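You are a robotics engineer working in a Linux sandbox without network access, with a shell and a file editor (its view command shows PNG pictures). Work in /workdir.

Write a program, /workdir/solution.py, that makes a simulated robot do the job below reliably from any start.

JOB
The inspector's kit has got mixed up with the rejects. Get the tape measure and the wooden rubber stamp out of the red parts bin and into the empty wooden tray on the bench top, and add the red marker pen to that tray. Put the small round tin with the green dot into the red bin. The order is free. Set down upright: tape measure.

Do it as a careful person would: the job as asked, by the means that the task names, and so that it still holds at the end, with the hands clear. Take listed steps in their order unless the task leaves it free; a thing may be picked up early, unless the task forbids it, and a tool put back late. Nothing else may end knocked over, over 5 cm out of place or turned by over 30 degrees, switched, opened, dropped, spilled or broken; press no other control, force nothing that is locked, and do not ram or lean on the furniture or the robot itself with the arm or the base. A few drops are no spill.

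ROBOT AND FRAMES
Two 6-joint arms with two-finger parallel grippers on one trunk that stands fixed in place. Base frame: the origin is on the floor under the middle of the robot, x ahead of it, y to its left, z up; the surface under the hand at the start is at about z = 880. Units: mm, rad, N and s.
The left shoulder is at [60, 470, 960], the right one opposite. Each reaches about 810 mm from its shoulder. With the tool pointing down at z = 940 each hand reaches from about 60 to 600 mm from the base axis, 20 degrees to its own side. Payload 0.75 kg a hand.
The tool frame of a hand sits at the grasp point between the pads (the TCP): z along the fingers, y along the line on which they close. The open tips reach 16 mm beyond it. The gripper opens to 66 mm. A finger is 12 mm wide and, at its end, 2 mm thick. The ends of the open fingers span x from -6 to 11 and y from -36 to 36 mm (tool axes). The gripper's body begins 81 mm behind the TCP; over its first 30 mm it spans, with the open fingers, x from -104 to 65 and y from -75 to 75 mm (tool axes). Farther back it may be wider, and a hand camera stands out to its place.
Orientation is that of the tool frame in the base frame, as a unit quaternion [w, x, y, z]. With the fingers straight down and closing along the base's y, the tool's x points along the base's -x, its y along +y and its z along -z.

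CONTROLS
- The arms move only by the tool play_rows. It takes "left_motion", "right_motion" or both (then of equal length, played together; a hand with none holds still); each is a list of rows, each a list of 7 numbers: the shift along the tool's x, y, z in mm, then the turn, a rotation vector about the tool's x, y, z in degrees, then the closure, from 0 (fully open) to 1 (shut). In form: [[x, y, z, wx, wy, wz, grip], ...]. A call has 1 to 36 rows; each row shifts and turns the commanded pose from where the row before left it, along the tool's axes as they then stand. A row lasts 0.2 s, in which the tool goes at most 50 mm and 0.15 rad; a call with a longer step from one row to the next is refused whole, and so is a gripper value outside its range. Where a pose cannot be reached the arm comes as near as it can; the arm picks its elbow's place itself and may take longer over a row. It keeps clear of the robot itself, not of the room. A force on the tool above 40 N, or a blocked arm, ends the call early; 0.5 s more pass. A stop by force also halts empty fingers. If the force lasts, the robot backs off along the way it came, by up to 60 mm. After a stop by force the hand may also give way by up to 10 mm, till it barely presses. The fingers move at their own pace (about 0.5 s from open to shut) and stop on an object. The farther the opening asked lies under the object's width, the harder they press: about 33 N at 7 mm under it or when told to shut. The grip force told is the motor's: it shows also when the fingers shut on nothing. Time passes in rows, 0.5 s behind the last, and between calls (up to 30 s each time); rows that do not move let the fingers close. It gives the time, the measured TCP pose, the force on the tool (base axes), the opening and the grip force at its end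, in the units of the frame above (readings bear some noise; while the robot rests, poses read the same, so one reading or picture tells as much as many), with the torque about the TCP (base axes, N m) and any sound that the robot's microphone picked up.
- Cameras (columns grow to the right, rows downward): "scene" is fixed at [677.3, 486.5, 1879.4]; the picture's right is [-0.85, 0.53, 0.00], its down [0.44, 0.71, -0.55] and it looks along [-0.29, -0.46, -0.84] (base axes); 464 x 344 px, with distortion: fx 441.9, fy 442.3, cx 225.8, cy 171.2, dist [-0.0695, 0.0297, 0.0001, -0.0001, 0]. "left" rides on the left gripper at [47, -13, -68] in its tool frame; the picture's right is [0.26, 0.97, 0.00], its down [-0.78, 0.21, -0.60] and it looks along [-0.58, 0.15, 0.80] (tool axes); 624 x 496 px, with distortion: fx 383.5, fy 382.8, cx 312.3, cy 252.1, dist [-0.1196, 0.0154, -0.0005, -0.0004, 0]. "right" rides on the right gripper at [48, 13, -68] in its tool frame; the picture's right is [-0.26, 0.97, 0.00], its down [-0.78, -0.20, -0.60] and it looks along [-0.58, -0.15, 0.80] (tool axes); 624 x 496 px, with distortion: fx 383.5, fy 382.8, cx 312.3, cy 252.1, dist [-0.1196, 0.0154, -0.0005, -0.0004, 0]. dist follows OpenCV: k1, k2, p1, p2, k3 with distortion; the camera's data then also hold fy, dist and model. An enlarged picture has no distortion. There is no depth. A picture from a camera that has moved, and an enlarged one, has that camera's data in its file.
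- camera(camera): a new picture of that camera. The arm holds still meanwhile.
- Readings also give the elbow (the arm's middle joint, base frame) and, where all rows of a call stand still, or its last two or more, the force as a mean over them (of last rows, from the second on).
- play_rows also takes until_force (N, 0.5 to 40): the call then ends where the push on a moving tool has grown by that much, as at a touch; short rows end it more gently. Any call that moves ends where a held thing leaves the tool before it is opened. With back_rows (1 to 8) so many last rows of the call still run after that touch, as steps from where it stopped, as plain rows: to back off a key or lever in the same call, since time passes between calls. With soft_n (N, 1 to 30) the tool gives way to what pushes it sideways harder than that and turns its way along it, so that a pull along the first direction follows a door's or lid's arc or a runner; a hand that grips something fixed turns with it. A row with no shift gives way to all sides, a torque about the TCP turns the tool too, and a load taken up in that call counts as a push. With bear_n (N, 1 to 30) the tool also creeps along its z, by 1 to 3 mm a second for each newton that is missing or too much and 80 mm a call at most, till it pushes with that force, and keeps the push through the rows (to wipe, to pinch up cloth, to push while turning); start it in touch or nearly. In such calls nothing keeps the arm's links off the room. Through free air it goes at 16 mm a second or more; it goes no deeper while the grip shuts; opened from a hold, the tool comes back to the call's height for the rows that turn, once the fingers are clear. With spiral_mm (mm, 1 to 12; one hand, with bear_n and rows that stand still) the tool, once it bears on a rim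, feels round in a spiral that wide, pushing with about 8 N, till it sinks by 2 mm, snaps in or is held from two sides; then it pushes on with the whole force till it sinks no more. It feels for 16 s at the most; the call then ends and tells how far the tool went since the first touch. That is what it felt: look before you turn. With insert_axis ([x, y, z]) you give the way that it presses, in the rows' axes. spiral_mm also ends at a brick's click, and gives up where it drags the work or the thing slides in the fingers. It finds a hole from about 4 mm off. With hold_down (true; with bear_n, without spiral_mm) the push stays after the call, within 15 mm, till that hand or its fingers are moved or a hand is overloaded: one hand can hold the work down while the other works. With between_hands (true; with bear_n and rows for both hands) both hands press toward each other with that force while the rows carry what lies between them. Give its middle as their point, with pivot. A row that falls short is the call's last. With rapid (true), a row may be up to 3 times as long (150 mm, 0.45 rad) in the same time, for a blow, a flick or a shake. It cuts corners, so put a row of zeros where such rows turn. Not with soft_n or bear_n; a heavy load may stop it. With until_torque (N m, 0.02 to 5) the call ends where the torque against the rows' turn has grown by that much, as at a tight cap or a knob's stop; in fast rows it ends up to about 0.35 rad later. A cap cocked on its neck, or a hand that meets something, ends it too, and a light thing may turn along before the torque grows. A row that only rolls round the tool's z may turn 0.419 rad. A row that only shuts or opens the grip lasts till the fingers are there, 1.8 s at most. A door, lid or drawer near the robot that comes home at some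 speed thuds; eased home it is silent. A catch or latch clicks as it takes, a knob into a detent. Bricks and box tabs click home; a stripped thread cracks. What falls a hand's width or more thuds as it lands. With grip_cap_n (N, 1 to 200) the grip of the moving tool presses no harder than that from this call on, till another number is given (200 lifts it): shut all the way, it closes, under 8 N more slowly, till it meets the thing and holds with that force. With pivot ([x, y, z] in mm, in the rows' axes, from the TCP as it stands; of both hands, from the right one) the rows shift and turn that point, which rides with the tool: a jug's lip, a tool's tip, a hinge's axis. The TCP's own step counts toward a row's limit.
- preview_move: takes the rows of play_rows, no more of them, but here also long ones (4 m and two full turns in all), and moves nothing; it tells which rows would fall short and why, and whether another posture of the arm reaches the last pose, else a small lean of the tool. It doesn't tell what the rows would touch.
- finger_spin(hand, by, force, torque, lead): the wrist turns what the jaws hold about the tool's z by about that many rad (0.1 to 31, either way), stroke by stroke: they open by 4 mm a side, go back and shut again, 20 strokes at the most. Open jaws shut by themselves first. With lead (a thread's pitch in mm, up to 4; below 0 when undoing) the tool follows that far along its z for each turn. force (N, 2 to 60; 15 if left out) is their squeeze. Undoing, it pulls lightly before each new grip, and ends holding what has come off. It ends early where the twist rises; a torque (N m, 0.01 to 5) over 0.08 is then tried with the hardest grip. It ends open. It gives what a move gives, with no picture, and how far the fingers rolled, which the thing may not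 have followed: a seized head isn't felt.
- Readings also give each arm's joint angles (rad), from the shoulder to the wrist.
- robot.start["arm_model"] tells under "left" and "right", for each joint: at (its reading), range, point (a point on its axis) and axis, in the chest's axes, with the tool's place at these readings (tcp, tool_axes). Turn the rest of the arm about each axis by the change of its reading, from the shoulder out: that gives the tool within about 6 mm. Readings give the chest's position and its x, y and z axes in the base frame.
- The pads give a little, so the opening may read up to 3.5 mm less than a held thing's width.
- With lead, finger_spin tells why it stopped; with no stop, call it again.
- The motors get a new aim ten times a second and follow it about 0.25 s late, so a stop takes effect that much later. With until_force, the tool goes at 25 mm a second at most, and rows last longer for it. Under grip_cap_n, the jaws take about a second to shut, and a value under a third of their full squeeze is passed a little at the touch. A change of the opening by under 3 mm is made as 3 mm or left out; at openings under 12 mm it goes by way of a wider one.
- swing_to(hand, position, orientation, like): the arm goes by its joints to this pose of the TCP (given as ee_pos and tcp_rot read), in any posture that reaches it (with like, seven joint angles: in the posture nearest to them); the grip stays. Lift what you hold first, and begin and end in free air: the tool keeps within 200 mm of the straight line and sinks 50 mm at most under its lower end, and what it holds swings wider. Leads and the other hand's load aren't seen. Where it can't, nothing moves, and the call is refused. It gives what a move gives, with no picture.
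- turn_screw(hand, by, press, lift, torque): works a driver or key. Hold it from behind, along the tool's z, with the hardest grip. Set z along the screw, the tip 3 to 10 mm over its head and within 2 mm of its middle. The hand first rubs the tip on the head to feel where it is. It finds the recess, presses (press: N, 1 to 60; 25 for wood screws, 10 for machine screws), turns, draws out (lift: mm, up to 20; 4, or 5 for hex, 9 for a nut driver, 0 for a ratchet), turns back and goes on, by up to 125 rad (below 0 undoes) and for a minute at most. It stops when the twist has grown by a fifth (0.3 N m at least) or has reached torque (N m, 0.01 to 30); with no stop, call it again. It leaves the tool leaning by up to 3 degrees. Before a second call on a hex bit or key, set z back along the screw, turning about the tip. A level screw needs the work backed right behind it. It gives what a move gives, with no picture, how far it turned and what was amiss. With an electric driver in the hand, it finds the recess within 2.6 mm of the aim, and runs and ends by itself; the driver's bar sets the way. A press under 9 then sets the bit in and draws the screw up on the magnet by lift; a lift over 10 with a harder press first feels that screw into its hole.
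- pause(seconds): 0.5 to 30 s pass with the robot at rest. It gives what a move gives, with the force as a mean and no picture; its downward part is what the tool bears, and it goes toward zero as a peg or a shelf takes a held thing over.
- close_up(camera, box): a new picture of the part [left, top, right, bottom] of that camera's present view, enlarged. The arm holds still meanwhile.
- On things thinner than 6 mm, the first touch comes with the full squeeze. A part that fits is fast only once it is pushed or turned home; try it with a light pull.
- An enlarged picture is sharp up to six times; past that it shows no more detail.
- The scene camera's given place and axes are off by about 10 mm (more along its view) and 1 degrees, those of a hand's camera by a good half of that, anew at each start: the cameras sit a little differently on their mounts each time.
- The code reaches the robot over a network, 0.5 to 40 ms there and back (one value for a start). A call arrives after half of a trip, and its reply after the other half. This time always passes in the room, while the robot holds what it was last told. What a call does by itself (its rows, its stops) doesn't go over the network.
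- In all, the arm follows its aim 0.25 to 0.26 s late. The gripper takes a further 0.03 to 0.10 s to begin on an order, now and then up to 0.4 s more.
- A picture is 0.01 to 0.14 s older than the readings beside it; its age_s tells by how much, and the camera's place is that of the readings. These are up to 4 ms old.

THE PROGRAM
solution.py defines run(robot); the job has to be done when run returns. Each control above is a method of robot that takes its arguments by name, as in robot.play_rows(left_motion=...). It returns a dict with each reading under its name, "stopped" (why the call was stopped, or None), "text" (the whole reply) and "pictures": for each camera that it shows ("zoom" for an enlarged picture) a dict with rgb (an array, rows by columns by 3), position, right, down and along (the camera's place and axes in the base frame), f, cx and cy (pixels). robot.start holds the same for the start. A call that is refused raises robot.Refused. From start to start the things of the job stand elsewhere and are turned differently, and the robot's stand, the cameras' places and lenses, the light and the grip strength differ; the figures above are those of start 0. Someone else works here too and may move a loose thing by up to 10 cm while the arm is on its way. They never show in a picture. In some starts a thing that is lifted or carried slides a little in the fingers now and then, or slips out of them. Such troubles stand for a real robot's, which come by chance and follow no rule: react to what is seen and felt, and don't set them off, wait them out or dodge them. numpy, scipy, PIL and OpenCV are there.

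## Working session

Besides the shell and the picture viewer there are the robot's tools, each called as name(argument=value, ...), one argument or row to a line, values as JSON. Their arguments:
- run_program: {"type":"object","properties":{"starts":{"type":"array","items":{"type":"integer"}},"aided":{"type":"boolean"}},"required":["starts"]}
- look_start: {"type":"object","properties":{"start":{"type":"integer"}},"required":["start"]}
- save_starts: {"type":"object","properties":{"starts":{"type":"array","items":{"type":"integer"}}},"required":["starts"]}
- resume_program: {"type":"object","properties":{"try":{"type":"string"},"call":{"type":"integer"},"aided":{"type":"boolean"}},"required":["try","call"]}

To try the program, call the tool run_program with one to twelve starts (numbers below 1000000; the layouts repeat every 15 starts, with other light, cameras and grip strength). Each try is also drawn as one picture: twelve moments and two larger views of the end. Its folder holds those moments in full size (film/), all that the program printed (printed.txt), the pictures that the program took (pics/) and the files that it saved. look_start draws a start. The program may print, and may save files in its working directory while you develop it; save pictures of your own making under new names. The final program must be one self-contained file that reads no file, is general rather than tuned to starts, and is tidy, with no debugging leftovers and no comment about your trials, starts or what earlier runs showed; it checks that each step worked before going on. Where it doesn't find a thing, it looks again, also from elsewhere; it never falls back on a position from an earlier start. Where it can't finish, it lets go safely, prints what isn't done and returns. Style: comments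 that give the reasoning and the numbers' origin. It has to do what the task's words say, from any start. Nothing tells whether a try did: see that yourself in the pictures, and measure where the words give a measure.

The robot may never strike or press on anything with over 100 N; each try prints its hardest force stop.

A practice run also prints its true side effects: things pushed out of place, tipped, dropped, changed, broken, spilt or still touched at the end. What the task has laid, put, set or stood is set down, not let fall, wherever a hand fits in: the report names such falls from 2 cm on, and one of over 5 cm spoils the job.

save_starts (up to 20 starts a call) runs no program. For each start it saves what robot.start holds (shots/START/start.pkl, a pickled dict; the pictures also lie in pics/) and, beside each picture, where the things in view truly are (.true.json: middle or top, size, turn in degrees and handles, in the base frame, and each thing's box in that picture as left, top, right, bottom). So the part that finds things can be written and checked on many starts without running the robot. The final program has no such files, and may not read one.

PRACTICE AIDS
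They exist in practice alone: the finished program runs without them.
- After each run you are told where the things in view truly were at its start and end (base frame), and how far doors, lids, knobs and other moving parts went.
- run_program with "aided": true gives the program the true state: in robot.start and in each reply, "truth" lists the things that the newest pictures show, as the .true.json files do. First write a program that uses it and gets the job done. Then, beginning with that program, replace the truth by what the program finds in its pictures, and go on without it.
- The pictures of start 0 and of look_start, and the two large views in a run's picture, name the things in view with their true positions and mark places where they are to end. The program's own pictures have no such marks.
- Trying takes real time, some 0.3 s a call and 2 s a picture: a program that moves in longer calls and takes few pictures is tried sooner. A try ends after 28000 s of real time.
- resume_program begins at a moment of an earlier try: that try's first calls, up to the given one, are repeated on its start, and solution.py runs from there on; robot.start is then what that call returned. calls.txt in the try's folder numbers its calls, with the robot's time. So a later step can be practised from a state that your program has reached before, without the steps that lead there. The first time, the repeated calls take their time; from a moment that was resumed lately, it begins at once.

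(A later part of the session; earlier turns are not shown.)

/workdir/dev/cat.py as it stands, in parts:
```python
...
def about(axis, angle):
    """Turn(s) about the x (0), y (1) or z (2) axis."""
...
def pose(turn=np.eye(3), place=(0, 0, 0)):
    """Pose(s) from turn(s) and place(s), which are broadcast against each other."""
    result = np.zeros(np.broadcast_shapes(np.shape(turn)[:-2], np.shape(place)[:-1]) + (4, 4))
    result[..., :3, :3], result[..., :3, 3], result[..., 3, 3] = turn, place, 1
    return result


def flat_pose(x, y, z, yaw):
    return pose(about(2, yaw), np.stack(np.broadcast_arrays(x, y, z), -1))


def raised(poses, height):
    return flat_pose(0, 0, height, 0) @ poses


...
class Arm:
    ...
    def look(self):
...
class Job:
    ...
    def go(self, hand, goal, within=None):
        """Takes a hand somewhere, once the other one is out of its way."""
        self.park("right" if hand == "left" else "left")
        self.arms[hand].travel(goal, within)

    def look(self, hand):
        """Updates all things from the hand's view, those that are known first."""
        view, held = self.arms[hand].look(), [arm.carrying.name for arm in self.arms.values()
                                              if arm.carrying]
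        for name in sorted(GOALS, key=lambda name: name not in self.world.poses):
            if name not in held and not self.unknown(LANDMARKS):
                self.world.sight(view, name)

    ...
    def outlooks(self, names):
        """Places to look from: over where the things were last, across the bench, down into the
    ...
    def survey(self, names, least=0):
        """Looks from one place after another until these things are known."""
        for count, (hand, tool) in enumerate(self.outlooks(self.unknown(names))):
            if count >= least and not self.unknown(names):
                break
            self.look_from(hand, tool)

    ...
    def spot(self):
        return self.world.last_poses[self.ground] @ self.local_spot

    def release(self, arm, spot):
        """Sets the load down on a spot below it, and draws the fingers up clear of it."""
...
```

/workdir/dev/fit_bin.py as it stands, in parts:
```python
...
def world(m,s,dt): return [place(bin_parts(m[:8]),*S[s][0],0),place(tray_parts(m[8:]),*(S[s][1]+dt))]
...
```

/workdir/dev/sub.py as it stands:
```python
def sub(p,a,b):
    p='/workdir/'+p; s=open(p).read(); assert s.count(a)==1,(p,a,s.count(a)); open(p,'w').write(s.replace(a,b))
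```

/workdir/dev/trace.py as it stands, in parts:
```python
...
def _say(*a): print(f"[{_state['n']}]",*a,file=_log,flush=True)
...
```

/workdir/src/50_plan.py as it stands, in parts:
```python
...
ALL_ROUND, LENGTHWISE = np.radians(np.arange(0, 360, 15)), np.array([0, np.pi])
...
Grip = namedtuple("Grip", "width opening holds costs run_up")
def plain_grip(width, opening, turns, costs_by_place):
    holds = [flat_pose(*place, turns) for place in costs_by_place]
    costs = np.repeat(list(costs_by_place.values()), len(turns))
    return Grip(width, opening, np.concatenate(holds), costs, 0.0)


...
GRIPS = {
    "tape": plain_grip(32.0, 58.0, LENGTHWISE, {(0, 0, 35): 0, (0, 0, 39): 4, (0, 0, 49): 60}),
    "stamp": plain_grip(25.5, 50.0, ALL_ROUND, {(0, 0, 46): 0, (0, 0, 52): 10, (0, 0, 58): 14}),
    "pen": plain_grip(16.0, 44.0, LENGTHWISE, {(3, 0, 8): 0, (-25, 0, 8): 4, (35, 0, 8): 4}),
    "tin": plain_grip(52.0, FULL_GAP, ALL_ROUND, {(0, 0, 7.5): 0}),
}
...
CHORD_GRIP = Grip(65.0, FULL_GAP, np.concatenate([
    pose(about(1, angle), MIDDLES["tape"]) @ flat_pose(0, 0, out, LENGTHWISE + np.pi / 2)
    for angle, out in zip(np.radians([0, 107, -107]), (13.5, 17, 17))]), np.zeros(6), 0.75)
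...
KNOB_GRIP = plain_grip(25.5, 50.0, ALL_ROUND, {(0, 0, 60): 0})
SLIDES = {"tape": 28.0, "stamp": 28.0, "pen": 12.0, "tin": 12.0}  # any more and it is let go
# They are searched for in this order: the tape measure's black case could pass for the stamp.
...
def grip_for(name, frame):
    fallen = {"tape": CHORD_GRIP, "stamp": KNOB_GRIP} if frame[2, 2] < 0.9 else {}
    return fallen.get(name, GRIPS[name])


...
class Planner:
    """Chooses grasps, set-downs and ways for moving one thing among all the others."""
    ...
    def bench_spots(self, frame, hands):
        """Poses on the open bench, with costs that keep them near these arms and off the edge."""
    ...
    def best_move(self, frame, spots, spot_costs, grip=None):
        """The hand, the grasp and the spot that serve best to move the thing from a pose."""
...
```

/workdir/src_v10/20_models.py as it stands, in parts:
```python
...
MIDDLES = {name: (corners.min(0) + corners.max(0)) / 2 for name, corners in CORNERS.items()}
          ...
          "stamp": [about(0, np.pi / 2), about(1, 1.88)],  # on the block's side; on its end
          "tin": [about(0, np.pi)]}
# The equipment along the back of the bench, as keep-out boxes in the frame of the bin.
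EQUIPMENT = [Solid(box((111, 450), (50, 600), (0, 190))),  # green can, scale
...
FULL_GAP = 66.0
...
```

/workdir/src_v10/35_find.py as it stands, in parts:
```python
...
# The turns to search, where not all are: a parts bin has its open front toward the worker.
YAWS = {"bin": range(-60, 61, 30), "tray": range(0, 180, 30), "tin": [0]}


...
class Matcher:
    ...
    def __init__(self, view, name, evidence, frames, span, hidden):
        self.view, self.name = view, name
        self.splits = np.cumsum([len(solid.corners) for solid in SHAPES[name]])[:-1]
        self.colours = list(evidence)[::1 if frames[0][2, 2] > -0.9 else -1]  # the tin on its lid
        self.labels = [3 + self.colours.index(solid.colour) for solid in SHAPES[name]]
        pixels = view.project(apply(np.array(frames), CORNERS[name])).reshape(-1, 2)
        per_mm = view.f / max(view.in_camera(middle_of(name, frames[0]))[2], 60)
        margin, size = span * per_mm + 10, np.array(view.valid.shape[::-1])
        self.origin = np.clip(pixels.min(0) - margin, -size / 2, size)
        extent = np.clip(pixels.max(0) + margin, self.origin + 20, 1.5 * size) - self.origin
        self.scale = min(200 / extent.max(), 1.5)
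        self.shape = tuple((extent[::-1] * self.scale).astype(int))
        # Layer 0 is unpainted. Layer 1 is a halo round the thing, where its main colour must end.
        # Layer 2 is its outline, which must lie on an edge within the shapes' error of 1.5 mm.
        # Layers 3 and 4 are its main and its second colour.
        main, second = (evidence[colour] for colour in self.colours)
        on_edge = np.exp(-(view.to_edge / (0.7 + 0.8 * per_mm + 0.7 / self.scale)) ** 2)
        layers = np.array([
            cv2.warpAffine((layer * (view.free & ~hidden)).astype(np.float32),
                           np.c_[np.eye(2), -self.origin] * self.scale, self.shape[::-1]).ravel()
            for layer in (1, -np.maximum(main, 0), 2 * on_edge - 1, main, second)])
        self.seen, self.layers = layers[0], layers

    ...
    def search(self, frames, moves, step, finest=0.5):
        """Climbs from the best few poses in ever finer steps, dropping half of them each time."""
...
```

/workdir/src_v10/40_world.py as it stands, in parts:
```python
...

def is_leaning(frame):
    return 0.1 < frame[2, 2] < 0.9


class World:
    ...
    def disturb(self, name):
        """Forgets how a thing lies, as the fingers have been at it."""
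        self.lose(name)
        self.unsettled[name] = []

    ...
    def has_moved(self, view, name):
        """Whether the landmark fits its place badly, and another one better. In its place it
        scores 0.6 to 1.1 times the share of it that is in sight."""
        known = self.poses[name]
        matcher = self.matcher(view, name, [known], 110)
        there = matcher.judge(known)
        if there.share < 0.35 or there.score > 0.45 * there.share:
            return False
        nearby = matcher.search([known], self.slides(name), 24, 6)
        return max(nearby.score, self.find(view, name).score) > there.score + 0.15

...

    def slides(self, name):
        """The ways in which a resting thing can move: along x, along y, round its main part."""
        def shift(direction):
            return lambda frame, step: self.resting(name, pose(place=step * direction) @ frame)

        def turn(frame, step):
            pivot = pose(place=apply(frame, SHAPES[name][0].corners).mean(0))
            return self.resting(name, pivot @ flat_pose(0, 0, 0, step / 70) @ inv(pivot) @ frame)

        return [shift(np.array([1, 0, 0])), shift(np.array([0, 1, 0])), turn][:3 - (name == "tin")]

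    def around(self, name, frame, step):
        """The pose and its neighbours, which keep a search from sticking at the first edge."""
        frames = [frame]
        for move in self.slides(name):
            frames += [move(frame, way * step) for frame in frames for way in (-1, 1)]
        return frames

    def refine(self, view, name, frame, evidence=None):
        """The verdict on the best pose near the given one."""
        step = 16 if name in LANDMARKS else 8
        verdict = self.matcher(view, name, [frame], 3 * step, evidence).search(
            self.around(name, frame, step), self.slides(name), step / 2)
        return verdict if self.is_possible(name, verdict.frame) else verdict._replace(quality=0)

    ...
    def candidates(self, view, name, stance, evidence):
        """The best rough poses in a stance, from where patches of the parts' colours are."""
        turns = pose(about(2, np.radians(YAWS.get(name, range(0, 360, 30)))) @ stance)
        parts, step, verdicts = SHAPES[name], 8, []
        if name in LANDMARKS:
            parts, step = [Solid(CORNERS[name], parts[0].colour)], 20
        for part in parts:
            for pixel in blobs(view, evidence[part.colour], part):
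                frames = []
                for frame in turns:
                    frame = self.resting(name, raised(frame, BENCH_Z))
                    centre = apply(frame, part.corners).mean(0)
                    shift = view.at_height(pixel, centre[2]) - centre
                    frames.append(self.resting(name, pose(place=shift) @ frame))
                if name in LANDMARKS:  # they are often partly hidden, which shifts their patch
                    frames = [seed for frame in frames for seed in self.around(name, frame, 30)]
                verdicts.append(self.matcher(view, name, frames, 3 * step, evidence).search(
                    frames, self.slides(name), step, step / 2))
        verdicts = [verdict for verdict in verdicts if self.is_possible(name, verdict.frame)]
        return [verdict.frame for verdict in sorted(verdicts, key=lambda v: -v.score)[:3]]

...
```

```bash
cd /workdir && cp -r src src_v11 && PYTHONPATH=dev python3 - <<'E'
from sub import sub
sub('src/20_models.py','''          "tin": [about(0, np.pi)]}
''','''          "tin": [about(0, np.pi), about(0, np.pi / 2)]}  # on its lid; on its rim
''')
sub('src/35_find.py''',''', "tray": range(0, 180, 30), "tin": [0]}
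''',''', "tray": range(0, 180, 30)}
''')
sub('src/35_find.py','''        self.colours = list(evidence)[::1 if frames[0][2, 2] > -0.9 else -1]  # the tin on its lid
''','''        # Unless it faces up, the tin's dot is mostly out of sight, and the metal has to tell.
        self.colours = list(evidence)[::-1 if name == "tin" and frames[0][2, 2] < 0.9 else 1]
''')
sub('src/40_world.py','''def is_leaning(frame):
''','''def is_round(name, frame):
    """Whether it makes no difference how the thing is turned about the vertical."""
    return name == "tin" and abs(frame[2, 2]) > 0.9


def is_leaning(frame):
''')
sub('src/40_world.py','''matcher.search([known], self.slides(name), 24, 6)''','''matcher.search([known], self.slides(name, known), 24, 6)''')
sub('src/40_world.py','''    def slides(self, name):
''','''    def slides(self, name, stance):
''')
sub('src/40_world.py','''        return [shift(np.array([1, 0, 0])), shift(np.array([0, 1, 0])), turn][:3 - (name == "tin")]
''','''        return [*map(shift, np.eye(3)[:2])] + ([] if is_round(name, stance) else [turn])
''')
sub('src/40_world.py','''        for move in self.slides(name):
''','''        for move in self.slides(name, frame):
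''')
sub('src/40_world.py','''self.around(name, frame, step), self.slides(name), step / 2)''','''self.around(name, frame, step), self.slides(name, frame), step / 2)''')
sub('src/40_world.py','''        turns = pose(about(2, np.radians(YAWS.get(name, range(0, 360, 30)))) @ stance)
''','''        yaws = [0] if is_round(name, stance) else YAWS.get(name, range(0, 360, 30))
        turns = pose(about(2, np.radians(yaws)) @ stance)
''')
sub('src/40_world.py','''frames, self.slides(name), step, step / 2))''','''frames, self.slides(name, stance), step, step / 2))''')
sub('src/50_plan.py','''SLIDES = {''','''# On its rim the tin is taken by its faces.
FACE_GRIP = Grip(14.0, 44.0, pose(about(0, np.pi / 2), MIDDLES["tin"])
                 @ flat_pose(0, 0, 0, LENGTHWISE), np.zeros(2), 0.0)
SLIDES = {''')
sub('src/50_plan.py','''    fallen = {"tape": CHORD_GRIP, "stamp": KNOB_GRIP} if frame[2, 2] < 0.9 else {}
    return fallen.get(name, GRIPS[name])
''','''    fallen = {"tape": CHORD_GRIP, "stamp": KNOB_GRIP, "tin": FACE_GRIP}
    return fallen.get(name, GRIPS[name]) if abs(frame[2, 2]) < 0.9 else GRIPS[name]
''')
E
cat > dev/stage_rim.py <<'E'
# ---- DEV: stands the tin on its rim, then treats it as dropped
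STAGES=(('tin',),)
_nm=Job.next_move; _put=Job.put; _rng=np.random.default_rng()
def _stage(s):
    if getattr(s,'staged',0): return _nm(s)
    s.survey(['tin']); w=s.world; moves=[]
    grip=plain_grip(52.0,FULL_GAP,LENGTHWISE+np.pi/2,{(0,0,7.5):0}); P=Planner(w,'tin')
    for yaw in np.radians(np.arange(0,180,30)):
        f=flat_pose(*w.poses['tin'][:3,3],yaw)
        spots,c=P.bench_spots(pose(about(0,np.pi/2),f[:3,3]),['left']); spots,c=spots[::3],c[::3]
        moves.append((P.best_move(f,spots,c+6*_rng.random(len(c)),grip),f))
    m,f=min(moves,key=lambda x:x[0].cost); w.poses['tin']=f; s.staging=1; _say('STAGE',m.cost,m.spot[:3,3]); return m
def _put2(s,hand):
    if not getattr(s,'staging',0): return _put(s,hand)
    arm=s.arms[hand]; m=arm.carrying; s.go(hand,raised(s.spot()@m.grasp,32),within=3); s.release(arm,s.spot())
    s.staging=0; s.staged=1; s.world.disturb('tin'); s.world.lost['tin']=flat_pose(*s.spot()[:2,3]+_rng.normal(0,40,2),880,0); _say('STAGED')
    for o in list(s.outlooks(['tin']))[:_VIEWS]:
        if o[0]=='left': s.go(*o); s.arms['left'].look()
Job.next_move=_stage; Job.put=_put2; _VIEWS=13
E
cat /tmp/bash_jobs.1000/fd2967b711a2/std*
```

```text
021_start16 7; 023_start16 7; 024_start16 11; 025_start16 11; 032_start227 18; 034_start227 14; 033_start227 25; 040_start300 17; 037_start244 30; 042_start244 9; 041_start300 17; 043_start300 7; 044_start300 12; 045_start242 3; 045_start245 13; 045_start230 22; 045_start246 3; 045_start247 3; 045_start248 9; 046_start230 13; 
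```

```bash
cd /workdir; tail -50 /tmp/bash_jobs.1000/fd2967b711a2/stdout; tail -5 /tmp/bash_jobs.1000/fd2967b711a2/stderr; ls; wc -l src/*; diff -r src src_v11
```

```text
021_start16 10:none 14:2/1 16:2/0 20:1/1 28:as55 32:as55 37:as55
023_start16 10:none 13:3/1 16:3/0 19:6/1 22:6/1 33:6/0! 43:3/0
024_start16 10:none 13:1/2 15:3/0 18:6/0 25:4/2 48:none 51:7/0 53:7/1 57:7/2 62:as0 68:4/3
025_start16 14:none 18:3/0 22:4/2 30:1/1 33:3/6 35:6/0 43:5/3 67:none 71:4/1 73:4/1 80:3/1
032_start227 6:none 10:2/0 22:1/2 31:1/1 34:1/85! 39:1/87 65:2/3! 67:3/2 69:3/1 71:0/0 102:3/0
033_start227 6:none 10:1/0 22:1/1 31:1/1 36:1/1 50:none 54:2/1 59:1/2 68:2/4 71:5/1 74:5/1 81:2/2 106:none 110:2/0 112:2/1 119:1/7 127:0/3 131:0/3 137:1/6 145:2/1 148:2/1 154:2/1
034_start227 6:none 10:2/0 22:1/0 31:2/1 35:1/1 45:3/0 50:5/2 57:3/5 80:3/1 84:2/1! 90:1/3
037_start244 133:as0 136:3/0! 140:4/0 146:5/1 168:as0 172:1/0! 177:2/3 185:1/1 188:2/4 193:2/7 215:1/0 219:1/0 224:3/4 232:1/0 235:3/6! 237:4/7! 245:1/0 266:5/4 269:1/4 271:1/4 277:1/4 285:1/1 288:1/4 295:3/3 317:none- 320:1/1 325:3/8! 335:4/1 339:3/1 344:3/1
040_start300 11:1/16 56:6/3! 63:3/1 68:3/1 71:3/0 74:3/1 77:3/0 81:3/0 86:3/1 91:as90 97:as90 99:2/0! 101:3/1 103:1/1 105:1/1
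041_start300 11:4/11 21:3/1! 27:3/1 33:3/0 41:3/0 44:1/3 50:1/2 60:3/1 64:5/4 74:3/0 78:4/2 89:2/1 92:2/3 98:0/4! 121:as0 124:1/1! 132:as0!
042_start244 14:none 17:none 27:1/13 30:6/1 32:5/1! 37:6/2 59:0/1 62:3/1 67:1/2
043_start300 11:6/8 21:4/1 23:4/0 30:5/2 37:3/0 40:3/1 45:2/0
044_start300 11:4/17 21:3/2! 26:4/0 36:4/0 40:3/2! 45:3/2! 49:3/0 54:3/0 75:4/11 79:2/0 81:2/0 90:2/2
045_start230 74:5/2 78:1/2 87:as0 90:as0! 95:1/0! 103:1/0 106:1/0 110:1/7 116:1/4 120:2/5 127:as55! 133:as0! 137:1/0! 141:as0! 147:1/0! 151:2/2 160:as0 163:0/0! 167:1/2 233:1/0 238:4/1
045_start242 101:3/0 104:4/0 110:0/4
045_start245 86:none 89:as0 127:as0 129:as0! 131:as0 136:as0! 142:as0 144:as0 147:as0 177:as0! 182:as0
045_start246 76:1/1 79:0/1 84:1/0
045_start247 67:0/1 70:0/0 74:0/1
045_start248 81:as0 84:as0 86:as0 90:as0 115:as0 144:as0 171:as0 177:as0
046_start230 15:none 18:1/1 22:1/13 24:1/14 31:1/12 40:as0 43:1/0! 50:1/1 53:1/1 55:1/1 59:1/5 63:1/1!
047_start230 16:none 19:0/0 23:1/5 25:0/6 35:as0 38:1/0! 41:1/3 48:11/1 55:1/1 58:19/1 62:2/0! 66:1/1 75:as0 78:1/1! 82:3/9 84:4/6 91:2/3 112:none- 116:4/0 118:4/1 123:2/3
051_start332 12:none 16:as0 19:8/3! 23:as55! 25:as55 32:as55! 64:as55 77:as0! 79:as0 83:as0 92:as55! 96:7/8! 104:3/1 107:4/2 117:5/3 120:2/2 122:1/7 124:1/16 132:1/4 136:2/17 139:1/1 141:1/1 151:1/13! 155:2/6 157:2/11 163:2/15! 169:10/8 174:1/3! 180:2/3 184:9/40! 188:2/2! 195:as0! 202:1/2! 206:as0! 209:as0! 214:as0
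n 288 wrong stance 50 missed 17 jumps 50 pos>8 5 mean 2.6 yaw>10 16 mean 3.4 cpu 3166s
021_start16 7; 023_start16 7; 024_start16 11; 025_start16 11; 032_start227 18; 034_start227 14; 033_start227 25; 040_start300 17; 037_start244 30; 042_start244 9; 041_start300 17; 043_start300 7; 044_start300 12; 045_start242 3; 045_start245 13; 045_start230 22; 045_start246 3; 045_start247 3; 045_start248 9; 046_start230 13; 047_start230 22; 051_start332 39; 
real	27m45.154s
user	52m42.762s
sys	0m4.061s
__pycache__
dev
ds
mk.sh
mkr.sh
pics
runs
shots
solution.py
solution_019.py
solution_038.py
solution_048.py
solution_050.py
src
src_v1
src_v10
src_v11
src_v2
src_v3
src_v4
src_v5
src_v6
src_v7
src_v8
src_v9
start0
viz
  137 src/10_head.py
  203 src/20_models.py
  213 src/30_view.py
  160 src/35_find.py
  332 src/40_world.py
  350 src/50_plan.py
  187 src/60_arm.py
  267 src/70_job.py
 1849 total
diff -r src/20_models.py src_v11/20_models.py
65c65
<           "tin": [about(0, np.pi), about(0, np.pi / 2)]}  # on its lid; on its rim
---
>           "tin": [about(0, np.pi)]}
diff -r src/35_find.py src_v11/35_find.py
9c9
< YAWS = {"bin": range(-60, 61, 30), "tray": range(0, 180, 30)}
---
> YAWS = {"bin": range(-60, 61, 30), "tray": range(0, 180, 30), "tin": [0]}
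73,74c73
<         # Unless it faces up, the tin's dot is mostly out of sight, and the metal has to tell.
<         self.colours = list(evidence)[::-1 if name == "tin" and frames[0][2, 2] < 0.9 else 1]
---
>         self.colours = list(evidence)[::1 if frames[0][2, 2] > -0.9 else -1]  # the tin on its lid
diff -r src/40_world.py src_v11/40_world.py
16,20d15
< def is_round(name, frame):
<     """Whether it makes no difference how the thing is turned about the vertical."""
<     return name == "tin" and abs(frame[2, 2]) > 0.9
< 
< 
170c165
<         nearby = matcher.search([known], self.slides(name, known), 24, 6)
---
>         nearby = matcher.search([known], self.slides(name), 24, 6)
236c231
<     def slides(self, name, stance):
---
>     def slides(self, name):
245c240
<         return [*map(shift, np.eye(3)[:2])] + ([] if is_round(name, stance) else [turn])
---
>         return [shift(np.array([1, 0, 0])), shift(np.array([0, 1, 0])), turn][:3 - (name == "tin")]
250c245
<         for move in self.slides(name, frame):
---
>         for move in self.slides(name):
258c253
<             self.around(name, frame, step), self.slides(name, frame), step / 2)
---
>             self.around(name, frame, step), self.slides(name), step / 2)
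300,301c295
<         yaws = [0] if is_round(name, stance) else YAWS.get(name, range(0, 360, 30))
<         turns = pose(about(2, np.radians(yaws)) @ stance)
---
>         turns = pose(about(2, np.radians(YAWS.get(name, range(0, 360, 30)))) @ stance)
316c310
<                     frames, self.slides(name, stance), step, step / 2))
---
>                     frames, self.slides(name), step, step / 2))
diff -r src/50_plan.py src_v11/50_plan.py
32,34d31
< # On its rim the tin is taken by its faces.
< FACE_GRIP = Grip(14.0, 44.0, pose(about(0, np.pi / 2), MIDDLES["tin"])
<                  @ flat_pose(0, 0, 0, LENGTHWISE), np.zeros(2), 0.0)
52,53c49,50
<     fallen = {"tape": CHORD_GRIP, "stamp": KNOB_GRIP, "tin": FACE_GRIP}
<     return fallen.get(name, GRIPS[name]) if abs(frame[2, 2]) < 0.9 else GRIPS[name]
---
>     fallen = {"tape": CHORD_GRIP, "stamp": KNOB_GRIP} if frame[2, 2] < 0.9 else {}
>     return fallen.get(name, GRIPS[name])
```

```bash
cd /workdir; cat src/40_world.py
```

```text
# ------------------------------------------------------------------------------- world model

# An arm's errors: six joint offsets, the base's shift, the tool's shift and turn. Their spreads
# were measured against the bin and tray; the drift lets the fit follow what this model omits.
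ARM_SPREAD = np.repeat([0.012, 0.04, 3.0, 0.7, 0.005], 3)
DRIFT = np.r_[np.tile(np.repeat([0, 0, 0, 0.15, 0.0005], 3), 2), np.tile([0.3, 0.3, 0.002], 2)]
SLOTS = {"left": slice(0, 15), "right": slice(15, 30), "bin": slice(30, 33), "tray": slice(33, 36)}
OVERVIEW_Z = BENCH_Z + 280  # from lower down, a camera sees too little of a landmark to find it


def told_pose(readings, hand):
    w, x, y, z = readings[hand + "_tcp_rot"]
    return pose(Rotation.from_quat([x, y, z, w]).as_matrix(), readings[hand + "_ee_pos"])


def is_round(name, frame):
    """Whether it makes no difference how the thing is turned about the vertical."""
    return name == "tin" and abs(frame[2, 2]) > 0.9


def is_leaning(frame):
    return 0.1 < frame[2, 2] < 0.9


class World:
    """A Kalman filter over the arms' errors and the landmarks, and the things' last poses."""

    def __init__(self, first_pictures):
        self.first_pictures = first_pictures
        self.state = np.zeros(36)
        self.covariance = np.diag(np.r_[ARM_SPREAD, ARM_SPREAD, np.ones(6)] ** 2)
        self.poses = {}
        self.lost = {}  # the last poses of things that were then not seen there
        self.unsettled = {}  # things handled and not set down since, with views of how they lie
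        self.tried = []  # the tool poses of all grasps so far
        self.bin_to_anchor = np.eye(4)
        self.told_mounts, self.mounts, self.greys = {}, {}, {}

    @property
    def last_poses(self):
        return {**self.lost, **self.poses}

    @property
    def anchor(self):
        """Where the bin stood at first, which places the bench's edge and the equipment."""
        return self.last_poses["bin"] @ self.bin_to_anchor if "bin" in self.last_poses else None

    def supposing(self, name, frame):
        """The world as it would be with a thing moved."""
        world = copy(self)
        world.poses = {**self.poses, name: frame}
        return world

    def lose(self, name):
        if name in self.poses:
            self.lost[name] = self.poses.pop(name)

    def disturb(self, name):
        """Forgets how a thing lies, as the fingers have been at it."""
        self.lose(name)
        self.unsettled[name] = []

    def settle(self, name, frame):
        """Sets a pose. What lies in a container goes along with it."""
        for other in LABELS:
            if other in self.poses and self.container_of(other, self.poses[other]) == name:
                self.poses[other] = frame @ inv(self.last_poses[name]) @ self.poses[other]
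        self.poses[name] = frame
        self.lost.pop(name, None)

    def container_of(self, name, frame):
        """The container that the middle of a thing in this pose is over, if any."""
        for container in LANDMARKS:
            if container in self.last_poses:
                local = middle_of(name, inv(self.last_poses[container]) @ frame)
                if (np.abs(local[:2]) < INSIDE[container]).all():
                    return container
        return None

    def share_inside(self, name, frame, container):
        """How much of a thing in this pose lies between the container's walls."""
        local = apply(inv(self.last_poses[container]) @ frame, SHELLS[name])
        return (np.abs(local[:, :2]) < np.add(INSIDE[container], 4)).all(1).mean()

    def is_possible(self, name, frame):
        """Rules out look-alikes: the bin turned round, a tray among the equipment or in the bin,
        a lean on nothing, and a dark gap between walls, as no tall thing stands across a wall."""
        if name == "bin":
            return frame[0, 0] > 0.4
        if name == "tray":
            return ("bin" in self.poses and (inv(self.anchor) @ frame)[0, 3] < 120
                    and self.share_inside(name, frame, "bin") < 0.1)
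        if is_leaning(frame):
            return abs(min(solid.gap(apply(inv(self.poses[other]) @ frame, SHELLS[name])).min()
                           for other in set(self.poses) - {name}
                           for solid in SHAPES[other][other in LANDMARKS:])) < 6
        return name not in ("tape", "stamp") or not any(
            0.1 < self.share_inside(name, frame, container) < 0.85
            for container in LANDMARKS if container in self.poses)

    def resting(self, name, frame):
        """The pose, moved up or down on to what lies under it."""
        if name in LANDMARKS:
            return frame
        floor = BENCH_Z + FLOORS.get(self.container_of(name, frame), 0)
        return raised(frame, floor - apply(frame, CORNERS[name])[:, 2].min())

    # Calibration

    def true_tool(self, hand, told, state=None):
        error = (self.state if state is None else state)[SLOTS[hand]]
        return (pose(place=error[6:9]) @ forward(hand, inverse(hand, told)[0] + error[:6])
                @ pose(rot(error[12:]), error[9:12]))

    def told_tool(self, hand, true):
        error = self.state[SLOTS[hand]]
        bare = pose(place=-error[6:9]) @ true @ inv(pose(rot(error[12:]), error[9:12]))
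        return forward(hand, inverse(hand, bare)[0] - error[:6])

    def camera(self, view, state=None):
        return self.true_tool(view.hand, view.told_tool, state) @ self.mounts[view.hand]

    def landmark(self, name, state):
        x, y, yaw = state[SLOTS[name]]
        return flat_pose(x, y, BENCH_Z, yaw)

    def observe(self, hand, picture, told_tool, gap, load):
        """Turns a hand camera's picture into a calibrated view, and learns from it. The load is
        the bodies that the hand holds, in the tool frame."""
        view = View(picture, self.greys.get(hand))
        told_mount = self.told_mounts.setdefault(hand, inv(told_tool) @ view.camera)
        view.hand, view.told_tool = hand, view.camera @ inv(told_mount)  # as the picture was taken
        if hand not in self.mounts:
            views = [View(self.first_pictures[hand], view.grey), view]
            self.mounts[hand], self.greys[hand] = fit_mount(views, told_mount, gap), view.grey
        view.camera = self.mounts[hand]
        view.free = view.valid & ~view.mask(finger_corners(gap, -55) + root_corners(gap), 4)
        view.covered = view.mask(load, 30)
        prior = self.state, self.covariance + np.diag(DRIFT ** 2)
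        self.calibrate(view, *prior)
        for name in LANDMARKS:
            if name in self.poses and self.has_moved(view, name):
                self.lose(name)
                self.calibrate(view, *prior)
        for name in LANDMARKS:
            if name not in self.poses and view.camera[2, 3] > OVERVIEW_Z:
                self.enter_landmark(view, name, *prior)
        return view

    def enter_landmark(self, view, name, state, covariance):
        """Finds a landmark, enters it in the prior as 25 mm and 0.1 rad unsure, and fits anew."""
        frame, slot = self.find(view, name).frame, SLOTS[name]
        if frame is not None:
            state[slot] = [*frame[:2, 3], yaw_of(frame)]
            covariance[slot], covariance[:, slot] = 0, 0
            covariance[slot, slot] = np.diag([25, 25, 0.1]) ** 2
            if name == "bin" and self.tried:  # before the work, it is only a better first sight
                self.bin_to_anchor = inv(frame) @ self.anchor
            self.settle(name, frame)
            self.calibrate(view, state, covariance)

    def has_moved(self, view, name):
        """Whether the landmark fits its place badly, and another one better. In its place it
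        scores 0.6 to 1.1 times the share of it that is in sight."""
        known = self.poses[name]
        matcher = self.matcher(view, name, [known], 110)
        there = matcher.judge(known)
        if there.share < 0.35 or there.score > 0.45 * there.share:
            return False
        nearby = matcher.search([known], self.slides(name, known), 24, 6)
        return max(nearby.score, self.find(view, name).score) > there.score + 0.15

    def spread(self, view, names):
        """How unsure it is, in pixels, where the landmarks show in the view."""
        def pixels(state):
            view.camera = self.camera(view, state)
            return np.concatenate([view.project(self.landmark(name, state)[:3, 3] + [0, 0, 30])
                                   for name in names])

        moved = np.array([pixels(self.state + column)
                          for column in np.linalg.cholesky(self.covariance).T * 0.01])
        return 100 * np.linalg.norm(moved - pixels(self.state), axis=0).max()

    def calibrate(self, view, state, covariance):
        """Fits the state, from this prior, to the landmarks' outlines, from coarse to fine."""
        def misfit(state):
            view.camera = self.camera(view, state)
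            return np.concatenate([
                ((view.project(apply(self.landmark(name, state), points)) - found) * normals).sum(1)
                for name, (points, normals, found) in matches.items()])

        def adopt(state, covariance):
            self.state, self.covariance = state, covariance
            view.camera = self.camera(view)
            for name in set(LANDMARKS) & set(self.poses):
                self.settle(name, self.landmark(name, state))

        adopt(state, covariance)
        names = [name for name in LANDMARKS if name in self.poses
                 and (view.mask(bodies_of(name, self.poses[name])) & view.free).sum() > 2000]
        if not names:
            return
        red, wood, rgb = view.maps["red"], view.maps["wood"], view.rgb
        clear = view.free & ~view.covered & ~view.mask(
            [body for name in LABELS if name in self.poses
             for body in bodies_of(name, self.poses[name])], 3)
        # Where the two overlap in the picture, the step between them is the nearer one's edge.
        nearer = min(names, key=lambda name: distance(self.poses[name], view.camera))
        steps = {"bin": (red * clear, (1 - red) * (1 - wood * (nearer == "tray")) * clear,
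                         rgb[..., 0] - rgb[..., 1]),
                 "tray": (wood * clear, (1 - wood) * (1 - red) * ramp(rgb.max(2), 35, 55) * clear,
                          rgb[..., 0] - rgb[..., 2])}
        widest = 4 + 3 * self.spread(view, names)
        for reach in [r for r in (60, 45, 30, 20, 13, 8, 5, 4) if r < 1.6 * widest]:
            view.camera, matches = self.camera(view), {}
            for name in names:
                points, normals, found = view.match(bodies_of(name, self.poses[name]),
                                                    *steps[name], reach)
                matches[name] = apply(inv(self.poses[name]), points), normals, found
            fitted, information = robust_fit(misfit, self.state, state, np.linalg.inv(covariance),
                                             max(reach / 5, 1.0))
            adopt(fitted, np.linalg.inv(information))

    # Things

    def matcher(self, view, name, frames, span, evidence=None):
        """A matcher that leaves out the pixels where something else stands in front."""
        hidden, depth = view.covered.copy(), view.in_camera(middle_of(name, frames[0]))[2]
        for other in set(self.poses) - {name}:
            walls = SHAPES[other][other in LANDMARKS:]  # a floor hides nothing
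            hidden |= view.depth_of(walls, self.poses[other]) < depth + 100 * (
                name in LANDMARKS and other in LABELS)
        evidence = evidence or evidence_for(view, name, self.poses, self.anchor)
        return Matcher(view, name, evidence, frames, span, hidden)

    def slides(self, name, stance):
        """The ways in which a resting thing can move: along x, along y, round its main part."""
        def shift(direction):
            return lambda frame, step: self.resting(name, pose(place=step * direction) @ frame)

        def turn(frame, step):
            pivot = pose(place=apply(frame, SHAPES[name][0].corners).mean(0))
            return self.resting(name, pivot @ flat_pose(0, 0, 0, step / 70) @ inv(pivot) @ frame)

        return [*map(shift, np.eye(3)[:2])] + ([] if is_round(name, stance) else [turn])

    def around(self, name, frame, step):
        """The pose and its neighbours, which keep a search from sticking at the first edge."""
        frames = [frame]
        for move in self.slides(name, frame):
            frames += [move(frame, way * step) for frame in frames for way in (-1, 1)]
        return frames

    def refine(self, view, name, frame, evidence=None):
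        """The verdict on the best pose near the given one."""
        step = 16 if name in LANDMARKS else 8
        verdict = self.matcher(view, name, [frame], 3 * step, evidence).search(
            self.around(name, frame, step), self.slides(name, frame), step / 2)
        return verdict if self.is_possible(name, verdict.frame) else verdict._replace(quality=0)

    def sight(self, view, name):
        """Updates a thing's pose from a view, and tells whether the view shows the thing.
        A thing whose place is in plain sight and empty counts as lost until it is found."""
        verdict = NOTHING
        if name in self.poses:
            known = self.poses[name]
            share = self.matcher(view, name, [known], 0).judge(known).share
            if share > 0.25:
                verdict = self.refine(view, name, known)
            if verdict.quality < PLAUSIBLE or verdict.share < 0.25:
                if share < 0.6:
                    return False
                verdict = NOTHING
                self.lose(name)
        doubtful = verdict.quality < CONVINCING[name] or name in self.unsettled
        if doubtful and not view.covered.any():
            # The known pose has a head start, lest it be swapped for itself turned round.
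            verdict = verdict._replace(score=verdict.score + 0.03, quality=verdict.quality + 0.1)
            verdict = self.best_of(name, [verdict, self.find(view, name)])
        if verdict.frame is not None:
            self.settle(name, verdict.frame)
            self.unsettled.get(name, []).append(view)
        return verdict.frame is not None

    def best_of(self, name, verdicts):
        """The score favours poses that stand up in plain sight. After a fall that would be a
        prejudice, so then only what shows of each pose counts. A lying thing can pass for a
        standing one from one side, so the last three views are heard as well."""
        def merit(verdict):
            if name not in self.unsettled or verdict.frame is None:
                return verdict.score
            heard = [verdict] + [self.matcher(view, name, [verdict.frame], 0).judge(verdict.frame)
                                 for view in self.unsettled[name][-3:]]
            return np.average([v.quality for v in heard], weights=[v.share for v in heard])

        return max(verdicts, key=merit)

    def candidates(self, view, name, stance, evidence):
        """The best rough poses in a stance, from where patches of the parts' colours are."""
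        yaws = [0] if is_round(name, stance) else YAWS.get(name, range(0, 360, 30))
        turns = pose(about(2, np.radians(yaws)) @ stance)
        parts, step, verdicts = SHAPES[name], 8, []
        if name in LANDMARKS:
            parts, step = [Solid(CORNERS[name], parts[0].colour)], 20
        for part in parts:
            for pixel in blobs(view, evidence[part.colour], part):
                frames = []
                for frame in turns:
                    frame = self.resting(name, raised(frame, BENCH_Z))
                    centre = apply(frame, part.corners).mean(0)
                    shift = view.at_height(pixel, centre[2]) - centre
                    frames.append(self.resting(name, pose(place=shift) @ frame))
                if name in LANDMARKS:  # they are often partly hidden, which shifts their patch
                    frames = [seed for frame in frames for seed in self.around(name, frame, 30)]
                verdicts.append(self.matcher(view, name, frames, 3 * step, evidence).search(
                    frames, self.slides(name, stance), step, step / 2))
        verdicts = [verdict for verdict in verdicts if self.is_possible(name, verdict.frame)]
        return [verdict.frame for verdict in sorted(verdicts, key=lambda v: -v.score)[:3]]

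    def find(self, view, name):
        """The verdict on the thing's pose, if it shows anywhere on the bench in this view. That
        takes better evidence than keeping track of it, and more still if it is to have fallen."""
        evidence, verdicts = evidence_for(view, name, self.poses, self.anchor), [NOTHING]
        for k, stance in enumerate([np.eye(3)] + FALLEN.get(name, []) * (name in self.last_poses)):
            for frame in self.candidates(view, name, stance, evidence):
                verdict = self.refine(view, name, frame, evidence)
                if verdict.share > 0.6:
                    verdicts.append(verdict._replace(score=verdict.score - 0.15 * (k > 0)))
        best = self.best_of(name, verdicts)
        return best if best.quality > CONVINCING[name] else NOTHING
```

```bash
cd /workdir; cat src/70_job.py
```

```text
# --------------------------------------------------------------------------------------- job

def outlook(x, y, z, degrees, lean=0.0):
    return pointing_down((x, y, z), np.radians(degrees), np.radians(lean))


def outlook_over(frame, degrees=0):
    """The hand and its pose that bring a place into the open upper part of the picture."""
    place = frame[:3, 3] + about(2, np.radians(degrees)) @ [-80, 20 * np.sign(frame[1, 3]), 0]
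    x, y = np.clip(place[:2], [260, -480], [420, 480])
    return nearer_hand(frame), outlook(x, y, 1135, degrees)


# Each hand waits before its own shoulder and looks across the bench, above all but the frame.
PARKED = {"left": outlook(320, 430, 1150, -75), "right": outlook(320, -450, 1150, 75)}
TRIES = 30  # grasps for one thing; a fruitless search for it or for a way to grasp it counts as 3


class Job:
    def __init__(self, robot):
        self.robot, self.world = robot, World(robot.start["pictures"])
        self.arms = {hand: Arm(robot, self.world, hand) for hand in HANDS}
        self.tries = Counter()

    # Looking

    def park(self, hand):
        if distance(self.arms[hand].tool, PARKED[hand]) > 60:
            self.arms[hand].travel(PARKED[hand])

    def go(self, hand, goal, within=None):
        """Takes a hand somewhere, once the other one is out of its way."""
        self.park("right" if hand == "left" else "left")
        self.arms[hand].travel(goal, within)

    def look(self, hand):
        """Updates all things from the hand's view, those that are known first."""
        view, held = self.arms[hand].look(), [arm.carrying.name for arm in self.arms.values()
                                              if arm.carrying]
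        for name in sorted(GOALS, key=lambda name: name not in self.world.poses):
            if name not in held and not self.unknown(LANDMARKS):
                self.world.sight(view, name)

    def look_from(self, hand, tool):
        self.go(hand, tool)
        self.look(hand)

    def outlooks(self, names):
        """Places to look from: over where the things were last, across the bench, down into the
        containers, and then over the rest of the bench."""
        lost = self.world.lost
        yield from [outlook_over(lost[name]) for name in names if name in lost]
        yield from PARKED.items()
        for name in LANDMARKS:
            if name in self.world.poses:
                yield outlook_over(self.world.poses[name])
        for x, y, degrees in ((330, 300, 0), (400, 300, 90), (400, 150, -90), (400, 100, 90)):
            yield "left", outlook(x, y, 1140, degrees, -10)
            yield "right", outlook(x, -y, 1140, -degrees, -10)

    def unknown(self, names):
        return [name for name in names if name not in self.world.poses]

    def survey(self, names, least=0):
        """Looks from one place after another until these things are known."""
        for count, (hand, tool) in enumerate(self.outlooks(self.unknown(names))):
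            if count >= least and not self.unknown(names):
                break
            self.look_from(hand, tool)

    def is_home(self, name):
        frame, goal = self.world.poses.get(name), GOALS[name]
        return (frame is not None and goal in self.world.poses
                and self.world.share_inside(name, frame, goal) > 0.97
                and (name != "tape" or frame[2, 2] > 0.9))

    # Handling

    def home_in(self, move):
        """Brings the hand over the thing, guided by pictures."""
        name, arm, world, grip = move.name, self.arms[move.hand], self.world, move.grip
        planned = world.poses[name]
        world.tried.append(planned @ move.grasp)
        if not grip.opening:  # for a drag; shut fingers fit into corners where open ones do not
            arm.set_opening(0)
        self.go(move.hand, raised(planned @ move.grasp, HOVER), within=3)
        for _ in range(3):
            if not world.sight(arm.look(), name) or self.unknown(LANDMARKS):
                world.lose(name)
                raise Setback(f"the {LABELS[name]} is not where it was")
            frame = world.poses[name]
            if (distance(frame, planned) > 20 or angle_between(frame, planned) > 0.35
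                    or Planner(world, name).grasp_room(frame, grip, move.grasp[None]) < LEAST_ROOM):
                raise Setback(f"the {LABELS[name]} lies otherwise than planned for")
            hover = within_reach(move.hand, raised(frame @ move.grasp, HOVER))
            if distance(arm.tool, hover) < 5 and angle_between(arm.tool, hover) < 0.08:
                break
            arm.move(hover, 10, within=3)
        arm.set_opening(grip.opening)
        entry = frame @ run_up(name, grip, move.grasp)
        arm.reach(shaft(move.hand, raised(entry, 14), HOVER - 14, 8)[::-1], 2, tries=3)

    def drag(self, move):
        """Slides the thing below the hand to its spot."""
        arm = self.arms[move.hand]
        start, end = (frame @ move.grasp for frame in (self.world.poses[move.name], self.spot()))
        arm.follow(shaft(move.hand, start, 14, 4)[::-1] + path_between(move.hand, start, end, 5),
                   touching=True)
        self.world.disturb(move.name)
        arm.lift(45)  # the fingers are to open above the bin's walls
        arm.withdraw()

    def pick(self, move):
        """Shuts the fingers on the thing below the hand, and lifts it."""
        name, arm, world, grip = move.name, self.arms[move.hand], self.world, move.grip
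        for grasp in [run_up(name, grip, move.grasp), move.grasp][0 if grip.run_up else 1:]:
            # Friction alone leaves the hand up to 6 mm short.
            arm.move(world.poses[name] @ grasp, 4, within=2, tries=2, blocked=8)
        if world.sight(arm.look(), name) and distance(arm.tool, world.poses[name] @ move.grasp) > 8:
            raise Setback(f"the {LABELS[name]} is not between the fingers")
        arm.set_opening(0)
        world.disturb(name)
        if abs(arm.gap - grip.width) > (2.5 if grip is CHORD_GRIP else 6):  # short chords slip
            raise Setback(f"the fingers missed the {LABELS[name]}")
        arm.carrying = move
        arm.lift(25)
        if name == "tin":  # dropped from as high as the bin's walls, it could roll off the bench
            arm.go_inland()

    def check_spot(self, move):
        """Keeps the spot for a load if it is still free and in reach, or else aims at the best
        other one: in the thing's container, or failing that on the bench."""
        planner, spot = Planner(self.world, move.name), self.spot()
        for spots in (lambda: (spot[None], np.zeros(1)), lambda: planner.container_spots(spot),
                      lambda: planner.bench_spots(spot, [move.hand])):
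            best = planner.best_set_down(move.hand, spot, move.grip, move.grasp[None], np.zeros(1),
                                         *spots())
            if best[0] < np.inf:
                self.aim_at(move.name, best[2])
                return

    def put(self, hand):
        """Carries the load to its spot, checks the spot by a picture, and sets the load down."""
        arm = self.arms[hand]
        move = arm.carrying

        def above_spot():
            return raised(self.spot() @ move.grasp, SLIDES[move.name] + RUN_IN)

        self.go(hand, above_spot(), within=4)
        for _ in range(3):
            self.look(hand)
            self.survey(LANDMARKS)
            self.check_spot(move)
            hover = within_reach(hand, above_spot())
            if distance(arm.tool, hover) < 10 and angle_between(arm.tool, hover) < 0.15:
                break
            self.go(hand, above_spot(), within=4)
        self.release(arm, self.spot())
        self.look(hand)

    def aim_at(self, name, spot):
        """Notes a spot relative to a container, whose pose is corrected with every picture."""
        self.ground = self.world.container_of(name, spot) or "bin"
        self.local_spot = inv(self.world.last_poses[self.ground]) @ spot

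    def spot(self):
        return self.world.last_poses[self.ground] @ self.local_spot

    def release(self, arm, spot):
        """Sets the load down on a spot below it, and draws the fingers up clear of it."""
        move = arm.carrying
        arm.touch_down(spot @ move.grasp, SLIDES[move.name])
        self.world.settle(move.name, spot)
        del self.world.unsettled[move.name]
        arm.carrying = None
        arm.set_opening(release_gap(move.grip))
        if move.grip.run_up:
            arm.move(arm.tool @ inv(move.grasp) @ run_up(move.name, move.grip, move.grasp), 4)
        arm.withdraw()

    def free_hands(self):
        """Ends with both hands open and clear. A load is set down, never let fall."""
        for hand, arm in self.arms.items():
            if arm.carrying:
                self.put(hand)
            elif arm.opening < FULL_GAP:
                arm.set_opening(max(arm.opening, min(arm.gap + 16, FULL_GAP)))
                arm.withdraw()

    # The whole

    def pending(self, names):
        """A thing that fell into its container still has to be taken up and set down properly."""
        return [name for name in names if self.tries[name] < TRIES
                and (name in self.world.unsettled or not self.is_home(name))]

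    def next_move(self):
        """What to do next; None if nothing is left that can be done."""
        for stage in STAGES:
            while True:
                names = self.pending(stage)
                if not names:
                    break
                self.survey([*LANDMARKS, *names])
                self.survey(LANDMARKS)  # one may have been lost from sight on the way
                if self.unknown(LANDMARKS):
                    return None
                names = self.pending(names)
                known = [name for name in names if name in self.world.poses]
                move = "tape" in known and rescue_move(self.world) or next_move(self.world, known)
                if move:
                    return move
                for name in names:
                    self.tries[name] += 3
                    if name in self.world.poses:  # it may lie otherwise than it seemed
                        degrees = (0, 90, -90)[self.tries[name] // 3 % 3]
                        self.look_from(*outlook_over(self.world.poses[name], degrees))
        return None

    def work(self):
        surveyed = inspected = False
        for _ in range(5 * TRIES):
            try:
                if not surveyed:  # four views from different sides calibrate both arms
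                    self.survey([*LANDMARKS, *GOALS], least=4)
                    surveyed = True
                self.free_hands()
                move = self.next_move()
                if move:
                    inspected = False
                    self.tries[move.name] += 1
                    self.aim_at(move.name, move.spot)
                    self.home_in(move)
                    if move.grip.width:
                        self.pick(move)
                        self.put(move.hand)
                    else:
                        self.drag(move)
                elif inspected or self.unknown(LANDMARKS):
                    break
                else:
                    for name in LANDMARKS:
                        self.look_from(*outlook_over(self.world.last_poses[name]))
                    inspected = True
            except (Setback, self.robot.Refused) as setback:
                print(setback)

    def wind_up(self):
        """Puts down what is still held right where it is, and draws both hands back."""
        for hand, arm in self.arms.items():
            try:
                if arm.carrying:
                    held = arm.tool @ inv(arm.carrying.grasp)
                    self.release(arm, self.world.resting(arm.carrying.name, held))
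                self.park(hand)
            except (Setback, self.robot.Refused) as setback:
                print(setback)


def run(robot):
    job = Job(robot)
    job.work()
    job.wind_up()
    for name, goal in GOALS.items():
        if not job.is_home(name):
            print(f"Not done: the {LABELS[name]} was not seen in its place in the {goal}.")
```

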